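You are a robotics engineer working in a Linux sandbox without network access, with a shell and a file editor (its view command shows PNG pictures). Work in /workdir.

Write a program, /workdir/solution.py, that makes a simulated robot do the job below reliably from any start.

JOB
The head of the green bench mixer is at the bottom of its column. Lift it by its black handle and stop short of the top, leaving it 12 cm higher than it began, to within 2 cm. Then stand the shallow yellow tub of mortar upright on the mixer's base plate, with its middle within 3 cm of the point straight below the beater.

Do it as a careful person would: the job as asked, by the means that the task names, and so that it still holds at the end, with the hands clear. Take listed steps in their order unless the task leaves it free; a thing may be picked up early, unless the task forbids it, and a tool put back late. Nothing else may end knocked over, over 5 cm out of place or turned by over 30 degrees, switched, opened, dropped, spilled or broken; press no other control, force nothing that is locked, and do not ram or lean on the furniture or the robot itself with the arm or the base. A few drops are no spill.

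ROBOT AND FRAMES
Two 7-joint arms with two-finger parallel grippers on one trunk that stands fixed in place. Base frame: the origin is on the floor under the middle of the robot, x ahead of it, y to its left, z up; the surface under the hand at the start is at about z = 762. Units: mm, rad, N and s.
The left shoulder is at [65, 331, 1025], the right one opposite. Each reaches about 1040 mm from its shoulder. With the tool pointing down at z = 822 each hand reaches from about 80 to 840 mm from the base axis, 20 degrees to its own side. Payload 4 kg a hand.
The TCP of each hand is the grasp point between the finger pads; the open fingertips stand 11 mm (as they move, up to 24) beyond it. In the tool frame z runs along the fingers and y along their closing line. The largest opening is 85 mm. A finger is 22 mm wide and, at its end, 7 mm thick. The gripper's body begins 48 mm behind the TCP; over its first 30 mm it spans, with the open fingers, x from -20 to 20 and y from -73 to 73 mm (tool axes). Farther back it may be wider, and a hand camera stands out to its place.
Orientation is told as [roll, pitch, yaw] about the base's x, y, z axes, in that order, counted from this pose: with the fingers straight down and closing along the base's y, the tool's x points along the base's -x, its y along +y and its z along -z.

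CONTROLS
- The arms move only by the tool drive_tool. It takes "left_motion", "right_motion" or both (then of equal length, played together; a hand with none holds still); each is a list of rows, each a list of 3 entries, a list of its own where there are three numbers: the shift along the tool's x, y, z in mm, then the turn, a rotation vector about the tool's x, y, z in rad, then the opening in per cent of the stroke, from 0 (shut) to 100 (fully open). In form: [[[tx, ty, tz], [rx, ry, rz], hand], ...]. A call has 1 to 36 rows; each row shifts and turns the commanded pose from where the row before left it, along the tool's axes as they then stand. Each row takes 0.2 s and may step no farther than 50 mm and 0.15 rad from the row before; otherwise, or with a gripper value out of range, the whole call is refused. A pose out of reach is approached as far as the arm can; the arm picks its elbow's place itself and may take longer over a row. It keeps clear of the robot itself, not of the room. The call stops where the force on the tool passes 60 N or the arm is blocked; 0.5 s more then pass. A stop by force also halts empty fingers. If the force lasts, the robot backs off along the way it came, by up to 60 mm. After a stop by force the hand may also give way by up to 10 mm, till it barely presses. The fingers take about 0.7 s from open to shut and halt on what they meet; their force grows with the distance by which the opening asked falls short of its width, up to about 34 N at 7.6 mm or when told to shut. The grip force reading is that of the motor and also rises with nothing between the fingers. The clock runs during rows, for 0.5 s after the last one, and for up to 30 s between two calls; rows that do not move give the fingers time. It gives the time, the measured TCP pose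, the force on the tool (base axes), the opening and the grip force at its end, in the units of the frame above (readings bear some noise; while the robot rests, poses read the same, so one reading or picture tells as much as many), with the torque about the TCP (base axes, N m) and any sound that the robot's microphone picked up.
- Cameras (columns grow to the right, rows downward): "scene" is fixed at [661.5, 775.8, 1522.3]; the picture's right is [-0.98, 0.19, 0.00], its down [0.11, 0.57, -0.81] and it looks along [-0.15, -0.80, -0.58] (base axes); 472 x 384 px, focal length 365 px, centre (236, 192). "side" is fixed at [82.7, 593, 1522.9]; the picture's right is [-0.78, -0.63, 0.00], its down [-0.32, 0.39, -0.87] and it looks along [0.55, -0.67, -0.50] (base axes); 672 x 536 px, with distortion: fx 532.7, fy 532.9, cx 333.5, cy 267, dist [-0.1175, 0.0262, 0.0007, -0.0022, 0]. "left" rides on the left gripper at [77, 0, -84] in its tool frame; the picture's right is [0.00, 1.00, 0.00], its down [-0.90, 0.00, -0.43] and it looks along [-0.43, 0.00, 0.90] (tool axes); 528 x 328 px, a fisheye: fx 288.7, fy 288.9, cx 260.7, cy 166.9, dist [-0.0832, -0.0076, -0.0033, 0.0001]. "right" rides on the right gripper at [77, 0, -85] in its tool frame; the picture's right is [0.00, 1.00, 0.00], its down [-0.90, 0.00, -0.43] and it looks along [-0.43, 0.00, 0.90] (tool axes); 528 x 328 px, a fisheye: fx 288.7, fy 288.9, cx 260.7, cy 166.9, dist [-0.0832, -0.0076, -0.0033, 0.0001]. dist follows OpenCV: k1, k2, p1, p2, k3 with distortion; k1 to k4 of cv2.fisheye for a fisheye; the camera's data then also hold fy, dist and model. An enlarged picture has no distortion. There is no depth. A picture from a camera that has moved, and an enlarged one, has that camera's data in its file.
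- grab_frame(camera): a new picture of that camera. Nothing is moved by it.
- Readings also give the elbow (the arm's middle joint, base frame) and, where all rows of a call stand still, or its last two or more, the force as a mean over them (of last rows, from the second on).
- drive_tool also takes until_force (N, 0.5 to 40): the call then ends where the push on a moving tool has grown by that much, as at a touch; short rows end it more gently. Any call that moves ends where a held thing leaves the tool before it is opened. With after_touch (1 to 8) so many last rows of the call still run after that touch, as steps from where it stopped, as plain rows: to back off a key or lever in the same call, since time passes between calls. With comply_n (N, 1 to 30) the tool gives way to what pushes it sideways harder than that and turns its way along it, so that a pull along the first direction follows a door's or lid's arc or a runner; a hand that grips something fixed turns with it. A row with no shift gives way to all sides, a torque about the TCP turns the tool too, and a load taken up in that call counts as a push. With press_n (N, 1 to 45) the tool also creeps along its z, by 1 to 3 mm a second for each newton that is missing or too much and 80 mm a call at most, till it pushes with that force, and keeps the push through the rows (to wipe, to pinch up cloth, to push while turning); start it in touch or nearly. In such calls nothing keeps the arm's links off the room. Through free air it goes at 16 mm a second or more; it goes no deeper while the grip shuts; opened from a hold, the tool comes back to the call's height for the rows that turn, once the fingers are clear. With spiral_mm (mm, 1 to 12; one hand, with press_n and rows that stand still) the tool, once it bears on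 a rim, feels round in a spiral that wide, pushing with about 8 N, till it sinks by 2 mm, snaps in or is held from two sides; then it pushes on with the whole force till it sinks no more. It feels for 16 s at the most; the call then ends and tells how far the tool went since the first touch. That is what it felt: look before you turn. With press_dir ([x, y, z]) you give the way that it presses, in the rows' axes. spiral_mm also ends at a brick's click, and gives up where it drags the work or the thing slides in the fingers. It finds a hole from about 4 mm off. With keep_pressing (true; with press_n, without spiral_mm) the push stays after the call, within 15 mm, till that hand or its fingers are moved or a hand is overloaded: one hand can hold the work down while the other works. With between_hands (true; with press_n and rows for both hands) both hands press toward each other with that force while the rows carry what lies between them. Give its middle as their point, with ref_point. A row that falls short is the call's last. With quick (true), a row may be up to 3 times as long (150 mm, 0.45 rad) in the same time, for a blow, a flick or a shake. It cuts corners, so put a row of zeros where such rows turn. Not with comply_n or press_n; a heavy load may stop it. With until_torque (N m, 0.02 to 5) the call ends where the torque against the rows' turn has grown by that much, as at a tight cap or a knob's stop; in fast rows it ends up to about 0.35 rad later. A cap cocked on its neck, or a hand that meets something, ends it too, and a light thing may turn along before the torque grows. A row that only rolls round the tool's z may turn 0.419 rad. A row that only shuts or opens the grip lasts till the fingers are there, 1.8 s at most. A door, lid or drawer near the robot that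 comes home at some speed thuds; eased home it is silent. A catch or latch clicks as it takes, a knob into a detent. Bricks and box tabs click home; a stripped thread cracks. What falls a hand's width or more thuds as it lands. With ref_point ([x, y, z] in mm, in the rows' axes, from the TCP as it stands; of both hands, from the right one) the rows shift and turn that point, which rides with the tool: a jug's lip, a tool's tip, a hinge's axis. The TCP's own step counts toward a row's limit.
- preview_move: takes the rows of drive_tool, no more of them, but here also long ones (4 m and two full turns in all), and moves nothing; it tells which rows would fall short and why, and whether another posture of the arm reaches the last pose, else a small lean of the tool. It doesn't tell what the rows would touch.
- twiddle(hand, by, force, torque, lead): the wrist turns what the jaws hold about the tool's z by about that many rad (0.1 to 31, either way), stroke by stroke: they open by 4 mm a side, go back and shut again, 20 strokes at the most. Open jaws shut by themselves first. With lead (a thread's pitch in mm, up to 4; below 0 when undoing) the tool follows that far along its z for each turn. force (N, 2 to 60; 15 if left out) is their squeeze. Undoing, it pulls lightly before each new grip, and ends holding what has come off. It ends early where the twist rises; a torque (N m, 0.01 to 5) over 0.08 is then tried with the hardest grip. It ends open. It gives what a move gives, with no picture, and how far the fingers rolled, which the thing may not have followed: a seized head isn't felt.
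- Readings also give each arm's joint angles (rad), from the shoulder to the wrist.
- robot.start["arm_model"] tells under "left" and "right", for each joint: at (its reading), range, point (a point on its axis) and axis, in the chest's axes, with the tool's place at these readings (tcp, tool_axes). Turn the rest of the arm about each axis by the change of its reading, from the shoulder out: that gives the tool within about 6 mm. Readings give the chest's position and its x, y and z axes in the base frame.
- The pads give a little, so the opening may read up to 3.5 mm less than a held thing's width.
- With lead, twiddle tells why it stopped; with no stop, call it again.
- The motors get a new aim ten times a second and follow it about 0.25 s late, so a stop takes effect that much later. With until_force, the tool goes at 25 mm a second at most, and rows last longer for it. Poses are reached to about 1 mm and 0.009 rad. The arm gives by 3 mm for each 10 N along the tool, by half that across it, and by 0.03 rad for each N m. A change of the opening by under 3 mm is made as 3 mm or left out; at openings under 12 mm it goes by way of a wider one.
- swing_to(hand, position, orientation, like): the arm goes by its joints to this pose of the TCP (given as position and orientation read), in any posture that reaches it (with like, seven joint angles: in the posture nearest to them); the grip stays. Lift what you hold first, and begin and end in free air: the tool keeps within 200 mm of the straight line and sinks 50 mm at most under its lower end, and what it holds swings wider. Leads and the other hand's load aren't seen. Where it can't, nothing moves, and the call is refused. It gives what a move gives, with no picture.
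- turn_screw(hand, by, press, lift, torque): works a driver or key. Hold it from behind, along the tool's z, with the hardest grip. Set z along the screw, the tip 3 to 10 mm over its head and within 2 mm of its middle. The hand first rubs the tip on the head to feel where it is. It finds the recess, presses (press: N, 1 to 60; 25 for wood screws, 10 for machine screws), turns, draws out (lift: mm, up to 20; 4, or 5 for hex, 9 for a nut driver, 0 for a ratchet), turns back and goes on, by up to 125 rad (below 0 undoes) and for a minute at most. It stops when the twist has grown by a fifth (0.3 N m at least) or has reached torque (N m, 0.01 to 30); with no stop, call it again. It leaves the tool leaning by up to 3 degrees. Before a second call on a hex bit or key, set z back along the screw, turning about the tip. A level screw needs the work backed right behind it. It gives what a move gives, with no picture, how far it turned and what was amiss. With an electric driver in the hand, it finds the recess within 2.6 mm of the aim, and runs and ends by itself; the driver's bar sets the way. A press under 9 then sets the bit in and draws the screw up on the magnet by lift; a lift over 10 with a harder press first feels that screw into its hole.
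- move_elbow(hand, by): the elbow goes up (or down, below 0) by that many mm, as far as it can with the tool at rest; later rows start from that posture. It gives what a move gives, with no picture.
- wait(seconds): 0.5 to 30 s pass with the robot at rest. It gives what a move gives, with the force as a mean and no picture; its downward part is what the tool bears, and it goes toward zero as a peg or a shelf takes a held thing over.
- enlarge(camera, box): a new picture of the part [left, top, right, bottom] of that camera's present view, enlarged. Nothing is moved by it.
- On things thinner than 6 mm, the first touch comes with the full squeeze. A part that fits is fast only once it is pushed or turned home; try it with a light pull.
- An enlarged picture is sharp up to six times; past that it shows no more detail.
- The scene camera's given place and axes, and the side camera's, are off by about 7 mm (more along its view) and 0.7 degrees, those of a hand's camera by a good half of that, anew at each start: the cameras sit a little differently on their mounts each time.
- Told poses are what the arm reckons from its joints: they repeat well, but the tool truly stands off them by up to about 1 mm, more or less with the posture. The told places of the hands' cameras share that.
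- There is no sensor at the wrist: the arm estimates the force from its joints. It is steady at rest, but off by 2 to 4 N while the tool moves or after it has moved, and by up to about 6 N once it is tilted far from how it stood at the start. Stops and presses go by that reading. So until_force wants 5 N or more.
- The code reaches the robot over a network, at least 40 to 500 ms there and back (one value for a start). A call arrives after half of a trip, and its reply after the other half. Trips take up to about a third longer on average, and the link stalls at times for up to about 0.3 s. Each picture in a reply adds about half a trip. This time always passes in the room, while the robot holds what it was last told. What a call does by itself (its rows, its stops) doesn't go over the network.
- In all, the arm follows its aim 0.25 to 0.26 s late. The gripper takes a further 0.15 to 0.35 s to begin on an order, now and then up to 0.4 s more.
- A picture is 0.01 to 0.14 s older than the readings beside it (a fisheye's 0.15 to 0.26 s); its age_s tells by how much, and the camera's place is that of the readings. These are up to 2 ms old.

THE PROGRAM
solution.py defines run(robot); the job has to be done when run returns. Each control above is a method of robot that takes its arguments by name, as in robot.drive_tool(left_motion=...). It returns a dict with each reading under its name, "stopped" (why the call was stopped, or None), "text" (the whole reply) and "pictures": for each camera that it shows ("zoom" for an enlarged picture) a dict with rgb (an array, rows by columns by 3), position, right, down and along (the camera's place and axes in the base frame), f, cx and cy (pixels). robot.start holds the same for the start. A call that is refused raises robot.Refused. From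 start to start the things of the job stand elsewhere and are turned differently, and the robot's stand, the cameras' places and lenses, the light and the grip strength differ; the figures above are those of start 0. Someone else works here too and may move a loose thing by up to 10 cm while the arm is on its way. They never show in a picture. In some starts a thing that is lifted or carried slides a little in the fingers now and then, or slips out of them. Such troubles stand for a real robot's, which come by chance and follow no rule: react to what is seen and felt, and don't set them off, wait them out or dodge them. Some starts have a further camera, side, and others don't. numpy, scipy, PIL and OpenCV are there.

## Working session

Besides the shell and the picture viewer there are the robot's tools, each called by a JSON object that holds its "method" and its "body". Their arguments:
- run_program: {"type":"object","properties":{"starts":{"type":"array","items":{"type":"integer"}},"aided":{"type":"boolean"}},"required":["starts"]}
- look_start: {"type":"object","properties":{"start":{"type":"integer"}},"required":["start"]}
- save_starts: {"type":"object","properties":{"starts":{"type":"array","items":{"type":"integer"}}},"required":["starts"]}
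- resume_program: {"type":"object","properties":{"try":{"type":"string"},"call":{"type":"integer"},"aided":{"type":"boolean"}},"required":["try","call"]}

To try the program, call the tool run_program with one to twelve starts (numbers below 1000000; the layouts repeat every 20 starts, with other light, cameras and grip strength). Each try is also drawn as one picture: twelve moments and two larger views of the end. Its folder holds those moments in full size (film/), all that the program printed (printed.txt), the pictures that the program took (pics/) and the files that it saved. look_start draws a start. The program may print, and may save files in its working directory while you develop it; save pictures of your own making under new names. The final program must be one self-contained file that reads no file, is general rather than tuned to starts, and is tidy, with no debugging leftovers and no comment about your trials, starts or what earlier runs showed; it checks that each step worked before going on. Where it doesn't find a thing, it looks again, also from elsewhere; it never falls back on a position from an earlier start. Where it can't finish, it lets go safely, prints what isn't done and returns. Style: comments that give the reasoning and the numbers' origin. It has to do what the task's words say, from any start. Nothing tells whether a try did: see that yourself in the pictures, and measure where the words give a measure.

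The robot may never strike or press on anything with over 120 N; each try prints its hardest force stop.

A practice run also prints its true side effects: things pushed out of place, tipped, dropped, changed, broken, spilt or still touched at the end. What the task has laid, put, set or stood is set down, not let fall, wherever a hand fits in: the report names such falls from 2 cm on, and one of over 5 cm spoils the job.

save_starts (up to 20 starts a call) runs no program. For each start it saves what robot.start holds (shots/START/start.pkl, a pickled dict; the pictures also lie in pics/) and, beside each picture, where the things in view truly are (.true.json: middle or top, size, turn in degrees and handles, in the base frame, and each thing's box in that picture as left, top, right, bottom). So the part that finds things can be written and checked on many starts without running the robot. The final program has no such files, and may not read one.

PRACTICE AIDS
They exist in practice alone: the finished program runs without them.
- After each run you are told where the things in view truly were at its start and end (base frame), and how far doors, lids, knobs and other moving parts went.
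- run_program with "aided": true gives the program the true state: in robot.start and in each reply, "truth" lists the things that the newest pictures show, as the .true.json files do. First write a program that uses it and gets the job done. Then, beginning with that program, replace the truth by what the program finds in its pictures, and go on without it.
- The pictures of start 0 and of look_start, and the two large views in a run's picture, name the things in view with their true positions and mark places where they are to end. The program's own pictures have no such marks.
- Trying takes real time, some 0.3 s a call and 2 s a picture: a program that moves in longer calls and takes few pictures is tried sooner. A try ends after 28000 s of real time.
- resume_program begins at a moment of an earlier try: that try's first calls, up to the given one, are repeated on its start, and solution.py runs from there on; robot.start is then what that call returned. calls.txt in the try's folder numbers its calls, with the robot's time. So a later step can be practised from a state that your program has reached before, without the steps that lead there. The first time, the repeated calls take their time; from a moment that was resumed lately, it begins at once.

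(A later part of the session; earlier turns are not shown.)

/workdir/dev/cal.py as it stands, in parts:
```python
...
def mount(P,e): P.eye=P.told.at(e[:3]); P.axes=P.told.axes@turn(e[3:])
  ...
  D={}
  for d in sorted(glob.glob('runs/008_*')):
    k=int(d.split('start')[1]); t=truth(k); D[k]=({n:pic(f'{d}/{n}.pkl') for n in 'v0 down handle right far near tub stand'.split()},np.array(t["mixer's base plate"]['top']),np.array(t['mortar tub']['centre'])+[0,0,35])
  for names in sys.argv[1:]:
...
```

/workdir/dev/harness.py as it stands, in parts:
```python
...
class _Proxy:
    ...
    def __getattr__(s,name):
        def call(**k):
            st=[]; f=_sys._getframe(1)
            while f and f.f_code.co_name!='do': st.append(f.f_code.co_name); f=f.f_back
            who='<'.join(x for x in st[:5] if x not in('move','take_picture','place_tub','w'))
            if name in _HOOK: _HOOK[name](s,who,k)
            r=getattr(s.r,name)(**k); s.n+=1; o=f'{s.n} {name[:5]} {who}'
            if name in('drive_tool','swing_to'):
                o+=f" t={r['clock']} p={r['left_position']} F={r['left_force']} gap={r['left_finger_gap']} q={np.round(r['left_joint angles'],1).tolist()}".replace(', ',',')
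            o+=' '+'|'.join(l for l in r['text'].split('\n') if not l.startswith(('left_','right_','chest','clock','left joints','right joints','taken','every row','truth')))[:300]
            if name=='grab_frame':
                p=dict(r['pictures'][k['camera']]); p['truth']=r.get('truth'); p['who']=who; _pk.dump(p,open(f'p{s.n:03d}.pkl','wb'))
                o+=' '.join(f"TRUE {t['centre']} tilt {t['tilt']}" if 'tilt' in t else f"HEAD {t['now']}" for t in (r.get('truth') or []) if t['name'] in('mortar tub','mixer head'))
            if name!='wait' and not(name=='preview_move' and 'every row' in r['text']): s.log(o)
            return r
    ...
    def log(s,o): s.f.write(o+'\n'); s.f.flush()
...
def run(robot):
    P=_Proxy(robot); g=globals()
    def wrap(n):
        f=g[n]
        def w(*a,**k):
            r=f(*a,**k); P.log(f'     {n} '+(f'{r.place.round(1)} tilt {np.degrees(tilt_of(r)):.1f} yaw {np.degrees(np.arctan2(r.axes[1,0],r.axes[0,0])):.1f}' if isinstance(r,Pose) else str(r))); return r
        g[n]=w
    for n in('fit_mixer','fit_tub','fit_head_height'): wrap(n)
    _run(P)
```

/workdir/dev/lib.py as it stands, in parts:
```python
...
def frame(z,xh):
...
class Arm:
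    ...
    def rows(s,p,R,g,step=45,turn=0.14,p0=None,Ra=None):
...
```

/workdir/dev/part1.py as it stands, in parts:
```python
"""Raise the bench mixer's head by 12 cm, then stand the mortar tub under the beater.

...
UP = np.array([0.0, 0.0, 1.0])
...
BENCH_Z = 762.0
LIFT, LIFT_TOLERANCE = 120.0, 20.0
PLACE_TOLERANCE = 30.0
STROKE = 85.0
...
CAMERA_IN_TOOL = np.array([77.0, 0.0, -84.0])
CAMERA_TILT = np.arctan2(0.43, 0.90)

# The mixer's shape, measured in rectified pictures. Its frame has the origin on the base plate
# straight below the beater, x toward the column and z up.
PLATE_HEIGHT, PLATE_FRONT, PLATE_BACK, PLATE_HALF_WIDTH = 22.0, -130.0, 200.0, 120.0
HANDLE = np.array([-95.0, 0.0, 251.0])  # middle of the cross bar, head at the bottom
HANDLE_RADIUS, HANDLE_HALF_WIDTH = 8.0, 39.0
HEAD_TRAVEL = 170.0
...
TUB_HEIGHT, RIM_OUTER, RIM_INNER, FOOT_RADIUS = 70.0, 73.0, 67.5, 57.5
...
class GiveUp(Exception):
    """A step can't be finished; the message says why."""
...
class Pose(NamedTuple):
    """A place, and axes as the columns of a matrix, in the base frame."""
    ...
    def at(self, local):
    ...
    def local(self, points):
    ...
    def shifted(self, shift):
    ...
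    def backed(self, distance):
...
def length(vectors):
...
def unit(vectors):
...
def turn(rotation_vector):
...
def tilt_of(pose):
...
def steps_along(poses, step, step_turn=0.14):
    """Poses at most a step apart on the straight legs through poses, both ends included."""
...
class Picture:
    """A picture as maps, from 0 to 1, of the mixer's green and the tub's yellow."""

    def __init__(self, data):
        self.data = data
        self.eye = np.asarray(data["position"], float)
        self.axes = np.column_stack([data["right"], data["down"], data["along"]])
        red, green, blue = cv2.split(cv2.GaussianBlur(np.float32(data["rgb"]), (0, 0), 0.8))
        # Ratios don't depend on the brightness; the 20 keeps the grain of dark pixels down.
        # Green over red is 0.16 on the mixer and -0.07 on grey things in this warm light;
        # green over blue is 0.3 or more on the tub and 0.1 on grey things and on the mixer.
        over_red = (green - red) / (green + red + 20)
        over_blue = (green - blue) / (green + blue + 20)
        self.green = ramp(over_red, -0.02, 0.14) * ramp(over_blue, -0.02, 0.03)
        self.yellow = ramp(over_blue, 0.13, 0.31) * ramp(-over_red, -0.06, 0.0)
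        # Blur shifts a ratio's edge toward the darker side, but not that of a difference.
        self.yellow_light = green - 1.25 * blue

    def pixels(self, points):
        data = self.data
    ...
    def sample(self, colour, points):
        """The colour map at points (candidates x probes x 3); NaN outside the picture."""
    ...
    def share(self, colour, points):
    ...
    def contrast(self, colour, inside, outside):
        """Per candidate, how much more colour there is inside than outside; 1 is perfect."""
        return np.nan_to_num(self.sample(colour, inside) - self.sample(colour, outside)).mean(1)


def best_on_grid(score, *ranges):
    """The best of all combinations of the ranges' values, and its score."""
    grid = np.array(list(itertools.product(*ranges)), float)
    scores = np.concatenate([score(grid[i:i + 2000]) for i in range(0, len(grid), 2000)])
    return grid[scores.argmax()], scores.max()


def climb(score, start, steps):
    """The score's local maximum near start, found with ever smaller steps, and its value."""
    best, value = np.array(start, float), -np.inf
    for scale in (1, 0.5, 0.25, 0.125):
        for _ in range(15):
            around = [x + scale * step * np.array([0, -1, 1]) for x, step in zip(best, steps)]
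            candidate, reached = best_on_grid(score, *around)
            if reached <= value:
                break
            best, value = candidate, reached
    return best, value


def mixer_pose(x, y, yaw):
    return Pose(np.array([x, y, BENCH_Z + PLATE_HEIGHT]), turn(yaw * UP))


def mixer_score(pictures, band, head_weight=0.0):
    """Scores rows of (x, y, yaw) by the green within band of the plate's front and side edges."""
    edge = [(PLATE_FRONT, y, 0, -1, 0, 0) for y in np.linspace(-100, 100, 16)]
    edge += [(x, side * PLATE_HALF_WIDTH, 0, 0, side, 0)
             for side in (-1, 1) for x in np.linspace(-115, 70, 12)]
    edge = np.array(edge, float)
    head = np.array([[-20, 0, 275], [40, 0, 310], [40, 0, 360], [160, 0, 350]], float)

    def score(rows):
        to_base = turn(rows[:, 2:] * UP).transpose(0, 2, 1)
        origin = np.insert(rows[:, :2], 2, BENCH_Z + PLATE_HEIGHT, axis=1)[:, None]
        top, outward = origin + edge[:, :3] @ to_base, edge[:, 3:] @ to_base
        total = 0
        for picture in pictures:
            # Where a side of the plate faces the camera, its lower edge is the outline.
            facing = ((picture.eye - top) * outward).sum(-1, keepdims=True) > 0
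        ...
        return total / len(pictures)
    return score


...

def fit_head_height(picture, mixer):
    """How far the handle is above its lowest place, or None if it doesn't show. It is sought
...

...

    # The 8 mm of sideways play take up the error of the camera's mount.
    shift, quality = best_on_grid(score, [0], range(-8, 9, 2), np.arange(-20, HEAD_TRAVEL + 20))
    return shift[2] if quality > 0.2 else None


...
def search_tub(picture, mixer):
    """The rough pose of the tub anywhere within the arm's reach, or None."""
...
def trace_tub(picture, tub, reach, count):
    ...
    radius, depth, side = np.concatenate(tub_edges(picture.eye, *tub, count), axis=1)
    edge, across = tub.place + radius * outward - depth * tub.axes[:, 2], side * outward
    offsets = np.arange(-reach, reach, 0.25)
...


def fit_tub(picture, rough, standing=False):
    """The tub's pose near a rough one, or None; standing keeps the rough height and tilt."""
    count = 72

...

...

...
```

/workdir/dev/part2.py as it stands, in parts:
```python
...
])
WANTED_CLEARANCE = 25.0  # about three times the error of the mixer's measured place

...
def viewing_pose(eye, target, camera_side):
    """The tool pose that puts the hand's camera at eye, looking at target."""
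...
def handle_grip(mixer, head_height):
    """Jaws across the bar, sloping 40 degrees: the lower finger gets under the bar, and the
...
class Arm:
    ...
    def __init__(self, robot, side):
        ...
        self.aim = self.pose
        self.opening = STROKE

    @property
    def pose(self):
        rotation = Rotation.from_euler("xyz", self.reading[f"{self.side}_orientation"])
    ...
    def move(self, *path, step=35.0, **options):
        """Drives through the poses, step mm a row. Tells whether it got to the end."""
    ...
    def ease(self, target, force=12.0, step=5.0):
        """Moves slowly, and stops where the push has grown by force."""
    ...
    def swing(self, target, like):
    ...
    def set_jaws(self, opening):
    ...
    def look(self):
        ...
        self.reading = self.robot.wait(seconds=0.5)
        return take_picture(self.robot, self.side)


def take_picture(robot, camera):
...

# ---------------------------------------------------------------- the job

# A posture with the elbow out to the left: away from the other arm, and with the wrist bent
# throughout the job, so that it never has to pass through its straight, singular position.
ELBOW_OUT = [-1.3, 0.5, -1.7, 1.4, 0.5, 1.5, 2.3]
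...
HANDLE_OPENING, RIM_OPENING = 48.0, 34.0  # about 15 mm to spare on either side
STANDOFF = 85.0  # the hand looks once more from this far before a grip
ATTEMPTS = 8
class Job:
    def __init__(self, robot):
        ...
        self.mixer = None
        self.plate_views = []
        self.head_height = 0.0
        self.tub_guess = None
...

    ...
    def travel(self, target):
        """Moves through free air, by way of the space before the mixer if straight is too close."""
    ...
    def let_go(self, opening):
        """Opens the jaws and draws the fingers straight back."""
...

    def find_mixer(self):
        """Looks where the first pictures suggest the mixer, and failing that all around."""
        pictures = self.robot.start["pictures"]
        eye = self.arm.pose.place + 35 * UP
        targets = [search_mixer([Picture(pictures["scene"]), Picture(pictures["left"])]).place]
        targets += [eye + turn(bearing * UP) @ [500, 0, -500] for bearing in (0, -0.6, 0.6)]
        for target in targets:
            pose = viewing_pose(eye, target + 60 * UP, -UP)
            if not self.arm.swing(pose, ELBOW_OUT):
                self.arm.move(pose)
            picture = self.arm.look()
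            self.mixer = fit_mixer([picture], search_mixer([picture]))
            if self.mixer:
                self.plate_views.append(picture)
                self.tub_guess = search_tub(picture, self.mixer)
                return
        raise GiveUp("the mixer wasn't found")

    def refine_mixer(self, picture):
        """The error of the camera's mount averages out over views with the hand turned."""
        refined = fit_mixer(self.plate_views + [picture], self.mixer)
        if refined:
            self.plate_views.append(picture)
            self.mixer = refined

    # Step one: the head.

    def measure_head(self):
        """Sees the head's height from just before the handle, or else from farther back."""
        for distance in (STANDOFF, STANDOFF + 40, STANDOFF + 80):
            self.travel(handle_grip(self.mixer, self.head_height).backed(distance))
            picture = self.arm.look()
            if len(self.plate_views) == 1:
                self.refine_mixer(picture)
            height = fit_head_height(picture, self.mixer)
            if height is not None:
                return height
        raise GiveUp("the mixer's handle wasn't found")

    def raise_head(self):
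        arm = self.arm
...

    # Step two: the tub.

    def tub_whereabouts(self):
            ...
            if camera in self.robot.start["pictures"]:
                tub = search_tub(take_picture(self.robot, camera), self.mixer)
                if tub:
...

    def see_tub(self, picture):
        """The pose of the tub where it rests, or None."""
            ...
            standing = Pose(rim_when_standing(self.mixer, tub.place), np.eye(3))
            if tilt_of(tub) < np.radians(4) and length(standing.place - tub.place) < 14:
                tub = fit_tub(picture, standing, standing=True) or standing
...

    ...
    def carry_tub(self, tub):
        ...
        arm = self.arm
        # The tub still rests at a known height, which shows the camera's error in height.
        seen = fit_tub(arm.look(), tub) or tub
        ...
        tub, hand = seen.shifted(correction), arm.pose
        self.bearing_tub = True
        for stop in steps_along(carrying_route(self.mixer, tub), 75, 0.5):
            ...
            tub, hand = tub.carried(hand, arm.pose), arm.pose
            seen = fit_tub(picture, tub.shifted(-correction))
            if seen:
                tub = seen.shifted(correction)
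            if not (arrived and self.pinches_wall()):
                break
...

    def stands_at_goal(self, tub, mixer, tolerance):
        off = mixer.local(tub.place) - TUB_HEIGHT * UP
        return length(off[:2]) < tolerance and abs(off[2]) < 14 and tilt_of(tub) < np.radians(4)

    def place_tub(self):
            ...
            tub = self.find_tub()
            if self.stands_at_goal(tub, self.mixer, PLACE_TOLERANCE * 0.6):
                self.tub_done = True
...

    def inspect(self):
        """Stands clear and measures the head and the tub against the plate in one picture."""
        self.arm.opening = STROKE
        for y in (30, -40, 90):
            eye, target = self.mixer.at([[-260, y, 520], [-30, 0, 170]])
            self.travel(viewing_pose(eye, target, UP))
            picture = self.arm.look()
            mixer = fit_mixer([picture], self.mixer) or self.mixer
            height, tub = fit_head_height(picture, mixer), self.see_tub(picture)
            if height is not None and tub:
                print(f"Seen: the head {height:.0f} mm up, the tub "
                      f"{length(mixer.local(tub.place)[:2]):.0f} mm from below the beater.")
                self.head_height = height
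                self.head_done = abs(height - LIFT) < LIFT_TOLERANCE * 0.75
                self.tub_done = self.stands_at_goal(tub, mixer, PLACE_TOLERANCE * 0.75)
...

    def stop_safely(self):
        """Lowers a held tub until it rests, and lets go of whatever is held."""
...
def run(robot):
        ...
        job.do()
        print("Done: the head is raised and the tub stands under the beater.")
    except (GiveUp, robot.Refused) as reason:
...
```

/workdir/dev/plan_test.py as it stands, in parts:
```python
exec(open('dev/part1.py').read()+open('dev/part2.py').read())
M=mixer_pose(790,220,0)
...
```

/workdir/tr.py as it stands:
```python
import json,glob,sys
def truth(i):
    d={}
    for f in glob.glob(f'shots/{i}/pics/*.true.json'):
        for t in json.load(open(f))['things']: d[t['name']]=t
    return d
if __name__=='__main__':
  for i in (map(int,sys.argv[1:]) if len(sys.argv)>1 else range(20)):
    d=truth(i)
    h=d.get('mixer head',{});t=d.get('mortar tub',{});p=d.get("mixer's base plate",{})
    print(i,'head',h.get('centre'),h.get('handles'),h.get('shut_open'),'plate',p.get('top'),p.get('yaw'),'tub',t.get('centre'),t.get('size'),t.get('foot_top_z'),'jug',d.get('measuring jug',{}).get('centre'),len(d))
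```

```bash
cd /workdir && cp dev/part1.py tmp/part1_old.py && cp dev/part2.py tmp/part2_old.py && python3 - <<'E'
s=open('dev/part1.py').read()
def rep(a,b):
    global s
    assert s.count(a)==1,(s.count(a),a); s=s.replace(a,b)
def between(a,b,new):
    global s
    i=s.index(a); j=s.index(b,i) if b else len(s); s=s[:i]+new+s[j:]
rep('''CAMERA_TILT = np.arctan2(0.43, 0.90)
''','''CAMERA_TILT = np.arctan2(0.43, 0.90)
MOUNT_SPREAD = np.array([4, 4, 6, 0.007, 0.007, 0.007])  # a hand camera's stated error
''')
rep('''HANDLE = np.array''','''PLATE_ROUNDING = 5.0  # its edges are rounded, so the outline lies this far from top or bottom
HANDLE = np.array''')
rep('''    def __init__(self, data):
        self.data = data
        self.eye = np.asarray(data["position"], float)
        self.axes = np.column_stack([data["right"], data["down"], data["along"]])
''','''    def __init__(self, data, mount_error=np.zeros(6)):
        self.data = data
        self.remount(mount_error)
''')
rep('''        self.yellow_light = green - 1.25 * blue

''','''        # The factors make these differences zero on grey things.
        self.green_light = green - 0.87 * red
        self.yellow_light = green - 1.25 * blue

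    def remount(self, error):
        """Corrects the camera's told pose by a shift and a rotation vector in its own axes."""
        told = np.column_stack([self.data[axis] for axis in ("right", "down", "along")])
        self.eye = self.data["position"] + told @ error[:3]
        self.axes = told @ turn(error[3:])

''')
rep('''self.sample(colour, outside)).mean(1)
''','''self.sample(colour, outside)).mean(1)

    def trace(self, colour, light, points, inward, reach):
        """Shifts each point along inward, by up to reach either way, to where the colour sets in.
        Gives the sight lines to these places, and which of them are true edges."""
        offsets = np.arange(-reach, reach, 0.25)
        profiles = self.sample(light, points[:, None] + offsets[:, None] * inward[:, None])
        slopes = np.nan_to_num(gaussian_filter1d(profiles, 3, order=1, mode="nearest"))
        edge = points + offsets[slopes.argmax(axis=1), None] * inward
        contrast = self.contrast(colour, (edge + 3 * inward)[:, None], (edge - 5 * inward)[:, None])
        return unit(edge - self.eye), contrast > 0.35
''')
between('def climb(','def mixer_pose','')
between('def mixer_score','def fit_head_height','''def plate_outline(eye):
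    """Points on the plate's front and side edges as seen from eye, and the directions out of
    the plate there, all in the mixer's frame."""
    edge = [(PLATE_FRONT, y, 0, -1, 0, 0) for y in np.linspace(-100, 100, 16)]
    edge += [(x, side * PLATE_HALF_WIDTH, 0, 0, side, 0)
             for side in (-1, 1) for x in np.linspace(-115, 70, 12)]
    top, outward = np.hsplit(np.array(edge, float), 2)
    # Where a side of the plate faces the camera, its lower edge is the outline.
    facing = ((eye - top) * outward).sum(-1, keepdims=True) > 0
    return top - UP * np.where(facing, PLATE_HEIGHT - PLATE_ROUNDING, PLATE_ROUNDING), outward


def mixer_score(pictures, band, head_weight=0.0):
    """Scores rows of (x, y, yaw) by the green within band of the plate's outline."""
    head = np.array([[-20, 0, 275], [40, 0, 310], [40, 0, 360], [160, 0, 350]], float)

    def score(rows):
        axes = turn(rows[:, 2:] * UP)
        origin = np.insert(rows[:, :2], 2, BENCH_Z + PLATE_HEIGHT, axis=1)[:, None]
        total = 0
        for picture in pictures:
            line, outward = plate_outline((picture.eye - origin) @ axes)
            inside, outside, on_head = (origin + points @ axes.transpose(0, 2, 1) for points in
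                                        (line - band * outward, line + band * outward, head))
            total += picture.contrast(picture.green, inside, outside)
            total += head_weight * picture.share(picture.green, on_head)
        return total / len(pictures)
    return score


def guess_mixer(pictures):
    """The likeliest (x, y, yaw) of a mixer within the arm's reach whose handle faces the robot."""
    return best_on_grid(mixer_score(pictures, 25, head_weight=0.5), range(400, 1101, 25),
                        range(-500, 801, 25), np.radians(range(-60, 61, 15)))[0]


def search_mixer(picture):
    """The mixer's pose, good to about 15 mm, or None if under 40 % of its outline shows."""
    around = guess_mixer([picture])[:, None] + np.outer([4, 4, 0.025], range(-10, 11))
    found, quality = best_on_grid(mixer_score([picture], 7), *around)
    return mixer_pose(*found) if quality > 0.4 else None


def fit_mixer(pictures, rough):
    """The mixer's pose and the error of the camera's mount, or None. Both shift the plate's
    outline; pictures with the hand rolled differently tell them apart, to about 2 mm."""
    def unpack(unknowns):
        x, y, arc = unknowns[:3]
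        return (Pose(rough.at([x, y, 0]), rough.axes @ turn(arc / PLATE_HALF_WIDTH * UP)),
                unknowns[3:] * MOUNT_SPREAD)

    def trace(picture, unknowns, reach):
        mixer, error = unpack(unknowns)
        picture.remount(error)
        line, outward = plate_outline(mixer.local(picture.eye))
        sights, sharp = picture.trace(picture.green, picture.green_light, mixer.at(line),
                                      -outward @ mixer.axes.T, reach)
        return sights[sharp] @ picture.axes, line[sharp], np.cross(UP, outward[sharp])

    def misses(unknowns, *traced):
        """The mount's error in units of its spread, then the sight lines' misses in pixels."""
        mixer, error = unpack(unknowns)
        parts = [unknowns[3:]]
        for picture, (sights, line, along) in zip(pictures, traced):
            picture.remount(error)
            normals = unit(np.cross(along, line - mixer.local(picture.eye))) @ mixer.axes.T
            parts.append(picture.data["f"] * (sights @ picture.axes.T * normals).sum(-1))
        return np.concatenate(parts)

    unknowns = np.zeros(9)
    for reach in (30, 14, 8):
        traced = [trace(picture, unknowns, reach) for picture in pictures]
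        fit = least_squares(misses, unknowns, args=traced, loss="soft_l1")
        unknowns = fit.x
    # Half of the 40 outline points in each picture have to agree.
    return unpack(unknowns) if np.sum(abs(fit.fun[6:]) < 2) > 20 * len(pictures) else None


''')
rep('''    # The 8 mm of sideways play take up the error of the camera's mount.
    shift, quality = best_on_grid(score, [0], range(-8, 9, 2), np.arange(-20, HEAD_TRAVEL + 20))''','''    # The sideways play takes up the error of the mixer's measured place.
    shift, quality = best_on_grid(score, [0], range(-4, 5, 2), np.arange(-15, HEAD_TRAVEL + 15))''')
between('''    edge, across = tub.place + radius''','''

def fit_tub''','''    edge = tub.place + radius * outward - depth * tub.axes[:, 2]
    sights, sharp = picture.trace(picture.yellow, picture.yellow_light, edge, side * outward, reach)
    return sights[sharp], radius[sharp, 0], depth[sharp, 0]
''')
open('dev/part1.py','w').write(s)

s=open('dev/part2.py').read()
rep("WANTED_CLEARANCE = 25.0  # about three times the error of the mixer's measured place","WANTED_CLEARANCE = 25.0  # well over the error of these shapes and of the mixer's place")
rep('''        self.opening = STROKE

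''','''        self.opening = STROKE
        self.mount_error = np.zeros(6)

''')
between('''        return take_picture(self.robot, self.side)''','''

# ---------------------------------------------------------------- the job''','''        return Picture(grab(self.robot, self.side), self.mount_error)


def grab(robot, camera):
    return robot.grab_frame(camera=camera)["pictures"][camera]
''')
rep("take_picture(self.robot, camera)","Picture(grab(self.robot, camera))")
rep("        self.plate_views = []\n","")
between('    def find_mixer','    # Step two','''    def find_mixer(self):
        """Looks where the first pictures suggest the mixer, and failing that all around."""
        first = [Picture(self.robot.start["pictures"][camera]) for camera in ("scene", "left")]
        eye = self.arm.pose.place + 35 * UP
        targets = [mixer_pose(*guess_mixer(first)).place]
        targets += [eye + turn(bearing * UP) @ [500, 0, -500] for bearing in (0, -0.6, 0.6)]
        for target in targets:
            pose = viewing_pose(eye, target + 60 * UP, -UP)
            if not self.arm.swing(pose, ELBOW_OUT):
                self.arm.move(pose)
            picture = self.arm.look()
            self.mixer = search_mixer(picture)
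            if self.mixer and self.measure_mixer(picture):
                return
        raise GiveUp("the mixer wasn't found")

    def measure_mixer(self, first_view):
        """Adds two nearer views of the plate, rolling the hand a quarter turn for each."""
        views = [first_view]
        for eye, camera_side in (([-260, 0, 450], [0, -1, 0]), ([-220, 0, 340], UP)):
            if self.travel(viewing_pose(self.mixer.at(eye), self.mixer.at([-50, 0, 0]),
                                        self.mixer.axes @ camera_side)):
                views.append(self.arm.look())
        found = len(views) > 1 and fit_mixer(views, self.mixer)
        if found:
            self.mixer, self.arm.mount_error = found
        return bool(found)

    # Step one: the head.

    def see_head(self, picture):
        """Tells whether the handle shows. The arm reckons the head's height more finely than
        the camera sees it (to 5 mm), so only a plain difference overrules that reckoning."""
        seen = fit_head_height(picture, self.mixer)
        if seen is not None and abs(seen - self.head_height) > 7:
            self.head_height = seen
        return seen is not None

    def look_at_head(self):
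        """Looks from just before the handle, or else from farther back."""
        for distance in (STANDOFF, STANDOFF + 50, STANDOFF + 100):
            self.travel(handle_grip(self.mixer, self.head_height).backed(distance))
            if self.see_head(self.arm.look()):
                return
        raise GiveUp("the mixer's handle wasn't found")

    def lift_handle(self):
        """Lifts in short legs, for as long as the jaws hold the bar and the head runs freely."""
        arm = self.arm
        before = arm.pose.place[2]
        top = arm.aim.shifted((LIFT - self.head_height) * UP)
        for stop in steps_along([arm.aim, top], 31)[1:]:
            # The gas strut leaves about 10 N to lift; three times that is a jam.
            if abs(arm.gap - 2 * HANDLE_RADIUS) > 7 or not arm.ease(stop, force=30):
                break
        self.head_height += arm.pose.place[2] - before

    def raise_head(self):
        self.arm.opening = HANDLE_OPENING
        for _ in range(ATTEMPTS):
            self.look_at_head()
            if abs(self.head_height - LIFT) < LIFT_TOLERANCE * 0.4:
                self.head_done = True
                return
            grip = handle_grip(self.mixer, self.head_height)
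            if not self.travel(grip.backed(STANDOFF / 2)):
                raise GiveUp("the mixer's handle can't be reached")
            self.engaged = True
            if self.arm.ease(grip):
                self.arm.set_jaws(0)
                self.lift_handle()
            self.let_go(HANDLE_OPENING)
        raise GiveUp("the head doesn't come to the asked height")

''')
rep("length(standing.place - tub.place) < 14","length(standing.place - tub.place) < 10")
rep('''            picture = self.arm.look()
            tub = self.see_tub(picture)
            if tub:
                if len(self.plate_views) == 2:
                    self.refine_mixer(picture)
                return tub''','''            tub = self.see_tub(self.arm.look())
            if tub:
                return tub''')
between("        # The tub still rests at a known height","        self.bearing_tub = True","        tub, hand = fit_tub(arm.look(), tub) or tub, arm.pose\n")
rep('''            seen = fit_tub(picture, tub.shifted(-correction))
            if seen:
                tub = seen.shifted(correction)
''','''            seen = fit_tub(picture, tub)
            tub = seen or tub
''')
rep('''tub, mixer, tolerance):
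        off = mixer.local(tub.place) - TUB_HEIGHT * UP
        return length(off[:2]) < tolerance and abs(off[2]) < 14 and''','''tub, tolerance):
        off = self.mixer.local(tub.place) - TUB_HEIGHT * UP
        return length(off[:2]) < tolerance and abs(off[2]) < 10 and''')
rep("tub, self.mixer, PLACE_TOLERANCE * 0.6","tub, PLACE_TOLERANCE * 0.6")
between('    def inspect','    def stop_safely','''    def inspect(self):
        """Stands clear and checks in one picture that the head and the tub have stayed put."""
        self.arm.opening = STROKE
        for y in (30, -40, 90):
            eye, target = self.mixer.at([[-260, y, 520], [-30, 0, 170]])
            self.travel(viewing_pose(eye, target, UP))
            picture = self.arm.look()
            head_shows, tub = self.see_head(picture), self.see_tub(picture)
            self.head_done = head_shows and abs(self.head_height - LIFT) < LIFT_TOLERANCE * 0.75
            self.tub_done = tub is not None and self.stands_at_goal(tub, PLACE_TOLERANCE * 0.75)
            if head_shows and tub:
                return

''')
rep('''        print("Done: the head is raised and the tub stands under the beater.")''','''        off = length(job.mixer.local(job.tub_guess.place)[:2])
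        print(f"Done: the head is {job.head_height:.0f} mm up, and the tub stands "
              f"{off:.0f} mm from the point below the beater.")''')
open('dev/part2.py','w').write(s)

s=open('dev/harness.py').read()
rep("('move','take_picture','place_tub','w')","('move','grab','place_tub','w')")
rep('''            o+=' '+'|'.join''','''            loc=_sys._getframe(1).f_locals
            if name=='drive_tool' and 'left_motion' in k and 'poses' in loc:
                e=length(loc['poses'][-1].place-r['left_position'])
                if e>3: o+=f' OFF{e:.0f}'
            o+=' '+'|'.join''')
rep("            r=f(*a,**k); P.log","            r0=r=f(*a,**k)\n            if n=='fit_mixer' and r: P.log(f'     mount {r[1][:3].round(1)} {np.degrees(r[1][3:]).round(2)}'); r=r[0]\n            P.log")
rep("else str(r))); return r","else str(r))+f' Q{Q[0]:.2f}'); return r0")
rep("    for n in('fit_mixer',","""    Q=[0]; og,ol=best_on_grid,least_squares
    def bg(*a):
        r=og(*a); Q[0]=r[1]; return r
    def ls(*a,**k):
        r=ol(*a,**k); Q[0]=np.sum(abs(r.fun[6:])<2)/120 if len(r.x)==9 else np.sum(abs(r.fun)<2.5)/144; return r
    g['best_on_grid']=bg; g['least_squares']=ls
    for n in('fit_mixer','search_mixer','search_tub',""")
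open('dev/harness.py','w').write(s)
E
cat > dev/cal3.py <<'E'
import sys,pickle,glob,time; sys.path.insert(0,'dev'); sys.path.insert(0,'.')
import part1 as S
from part1 import *
from tr import truth
np.set_printoptions(precision=1,suppress=True,linewidth=200)
L=lambda f:pickle.load(open(f,'rb'))
Q=[0]; og,ol=S.best_on_grid,S.least_squares
def bg(*a):
    r=og(*a); Q[0]=r[1]; return r
def ls(*a,**k):
    r=ol(*a,**k); Q[0]=np.sum(abs(r.fun[6:])<2)/120 if len(r.x)==9 else np.sum(abs(r.fun)<2.5)/144; return r
S.best_on_grid=bg; S.least_squares=ls
R={}
def add(n,*v): R.setdefault(n,[]).append(np.r_[v+(Q[0]*100,)])
def report():
    for k,a in R.items():
        a=np.array(a,float); print(k,len(a),'mean',np.nanmean(a,0),'min',np.nanmin(a,0),'max',np.nanmax(a,0),'nan',np.isnan(a).any(1).sum())
if __name__=='__main__':
  for d in sorted(glob.glob('runs/008_*')):
    t=truth(int(d.split('start')[1])); B=np.array(t["mixer's base plate"]['top']); T=np.array(t['mortar tub']['centre'])+[0,0,35]
    V=[Picture(L(f'{d}/{n}.pkl')) for n in('v0','right','near')]
    t0=time.time(); m=search_mixer(V[0]); add('search',m.place-B,np.degrees(m.axes[1,0]),time.time()-t0)
    t0=time.time(); m,e=fit_mixer(V,m); add('fit',m.place-B,np.degrees(m.axes[1,0]),time.time()-t0)
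    for n in('handle','far'): add('head'+n,fit_head_height(Picture(L(f'{d}/{n}.pkl'),e),m))
    for n in('tub','stand','far'):
        P=Picture(L(f'{d}/{n}.pkl'),e); u=search_tub(P,m); u=u and fit_tub(P,u); add('tub'+n,*((u.place-T,np.degrees(tilt_of(u))) if u else [np.nan]*4))
  report()
E
python3 dev/cal3.py
```

```text
search 12 mean [-5.9 -3.9  0.  -0.1  0.2 93. ] min [-15.  -11.    0.   -1.4   0.2  86.2] max [ 1.   5.   0.   1.4  0.2 98.7] nan 0
fit 12 mean [ 0.5 -0.7  0.   0.1  0.  94.8] min [-2.5 -1.9  0.  -0.2  0.  91.7] max [ 2.7  0.4  0.   0.4  0.1 98.3] nan 0
headhandle 12 mean [ 0.2 48.7] min [-2.  45.6] max [ 2.  51.4] nan 0
headfar 12 mean [-0.2 62.7] min [-5.  48.6] max [ 3.  74.2] nan 0
tubtub 12 mean [-0.4 -0.5  0.8  0.7 98.4] min [-3.5 -2.1 -0.7  0.3 91. ] max [  1.6   1.5   3.7   1.  100. ] nan 0
tubstand 12 mean [ 0.5  0.3 -0.6  0.3 89.6] min [-1.2 -1.1 -2.   0.1 86.8] max [ 2.6  2.   2.3  0.5 92.4] nan 0
tubfar 12 mean [-0.6  1.6  5.7  2.6 54.9] min [-5.2 -1.9 -2.3  0.9 43.8] max [ 3.9  3.8 17.5  4.4 70.8] nan 0
```

```bash
cd /workdir && cat dev/part1.py dev/part2.py dev/harness.py > solution.py && python3 -c "import solution"
```

```text
(no output)
```

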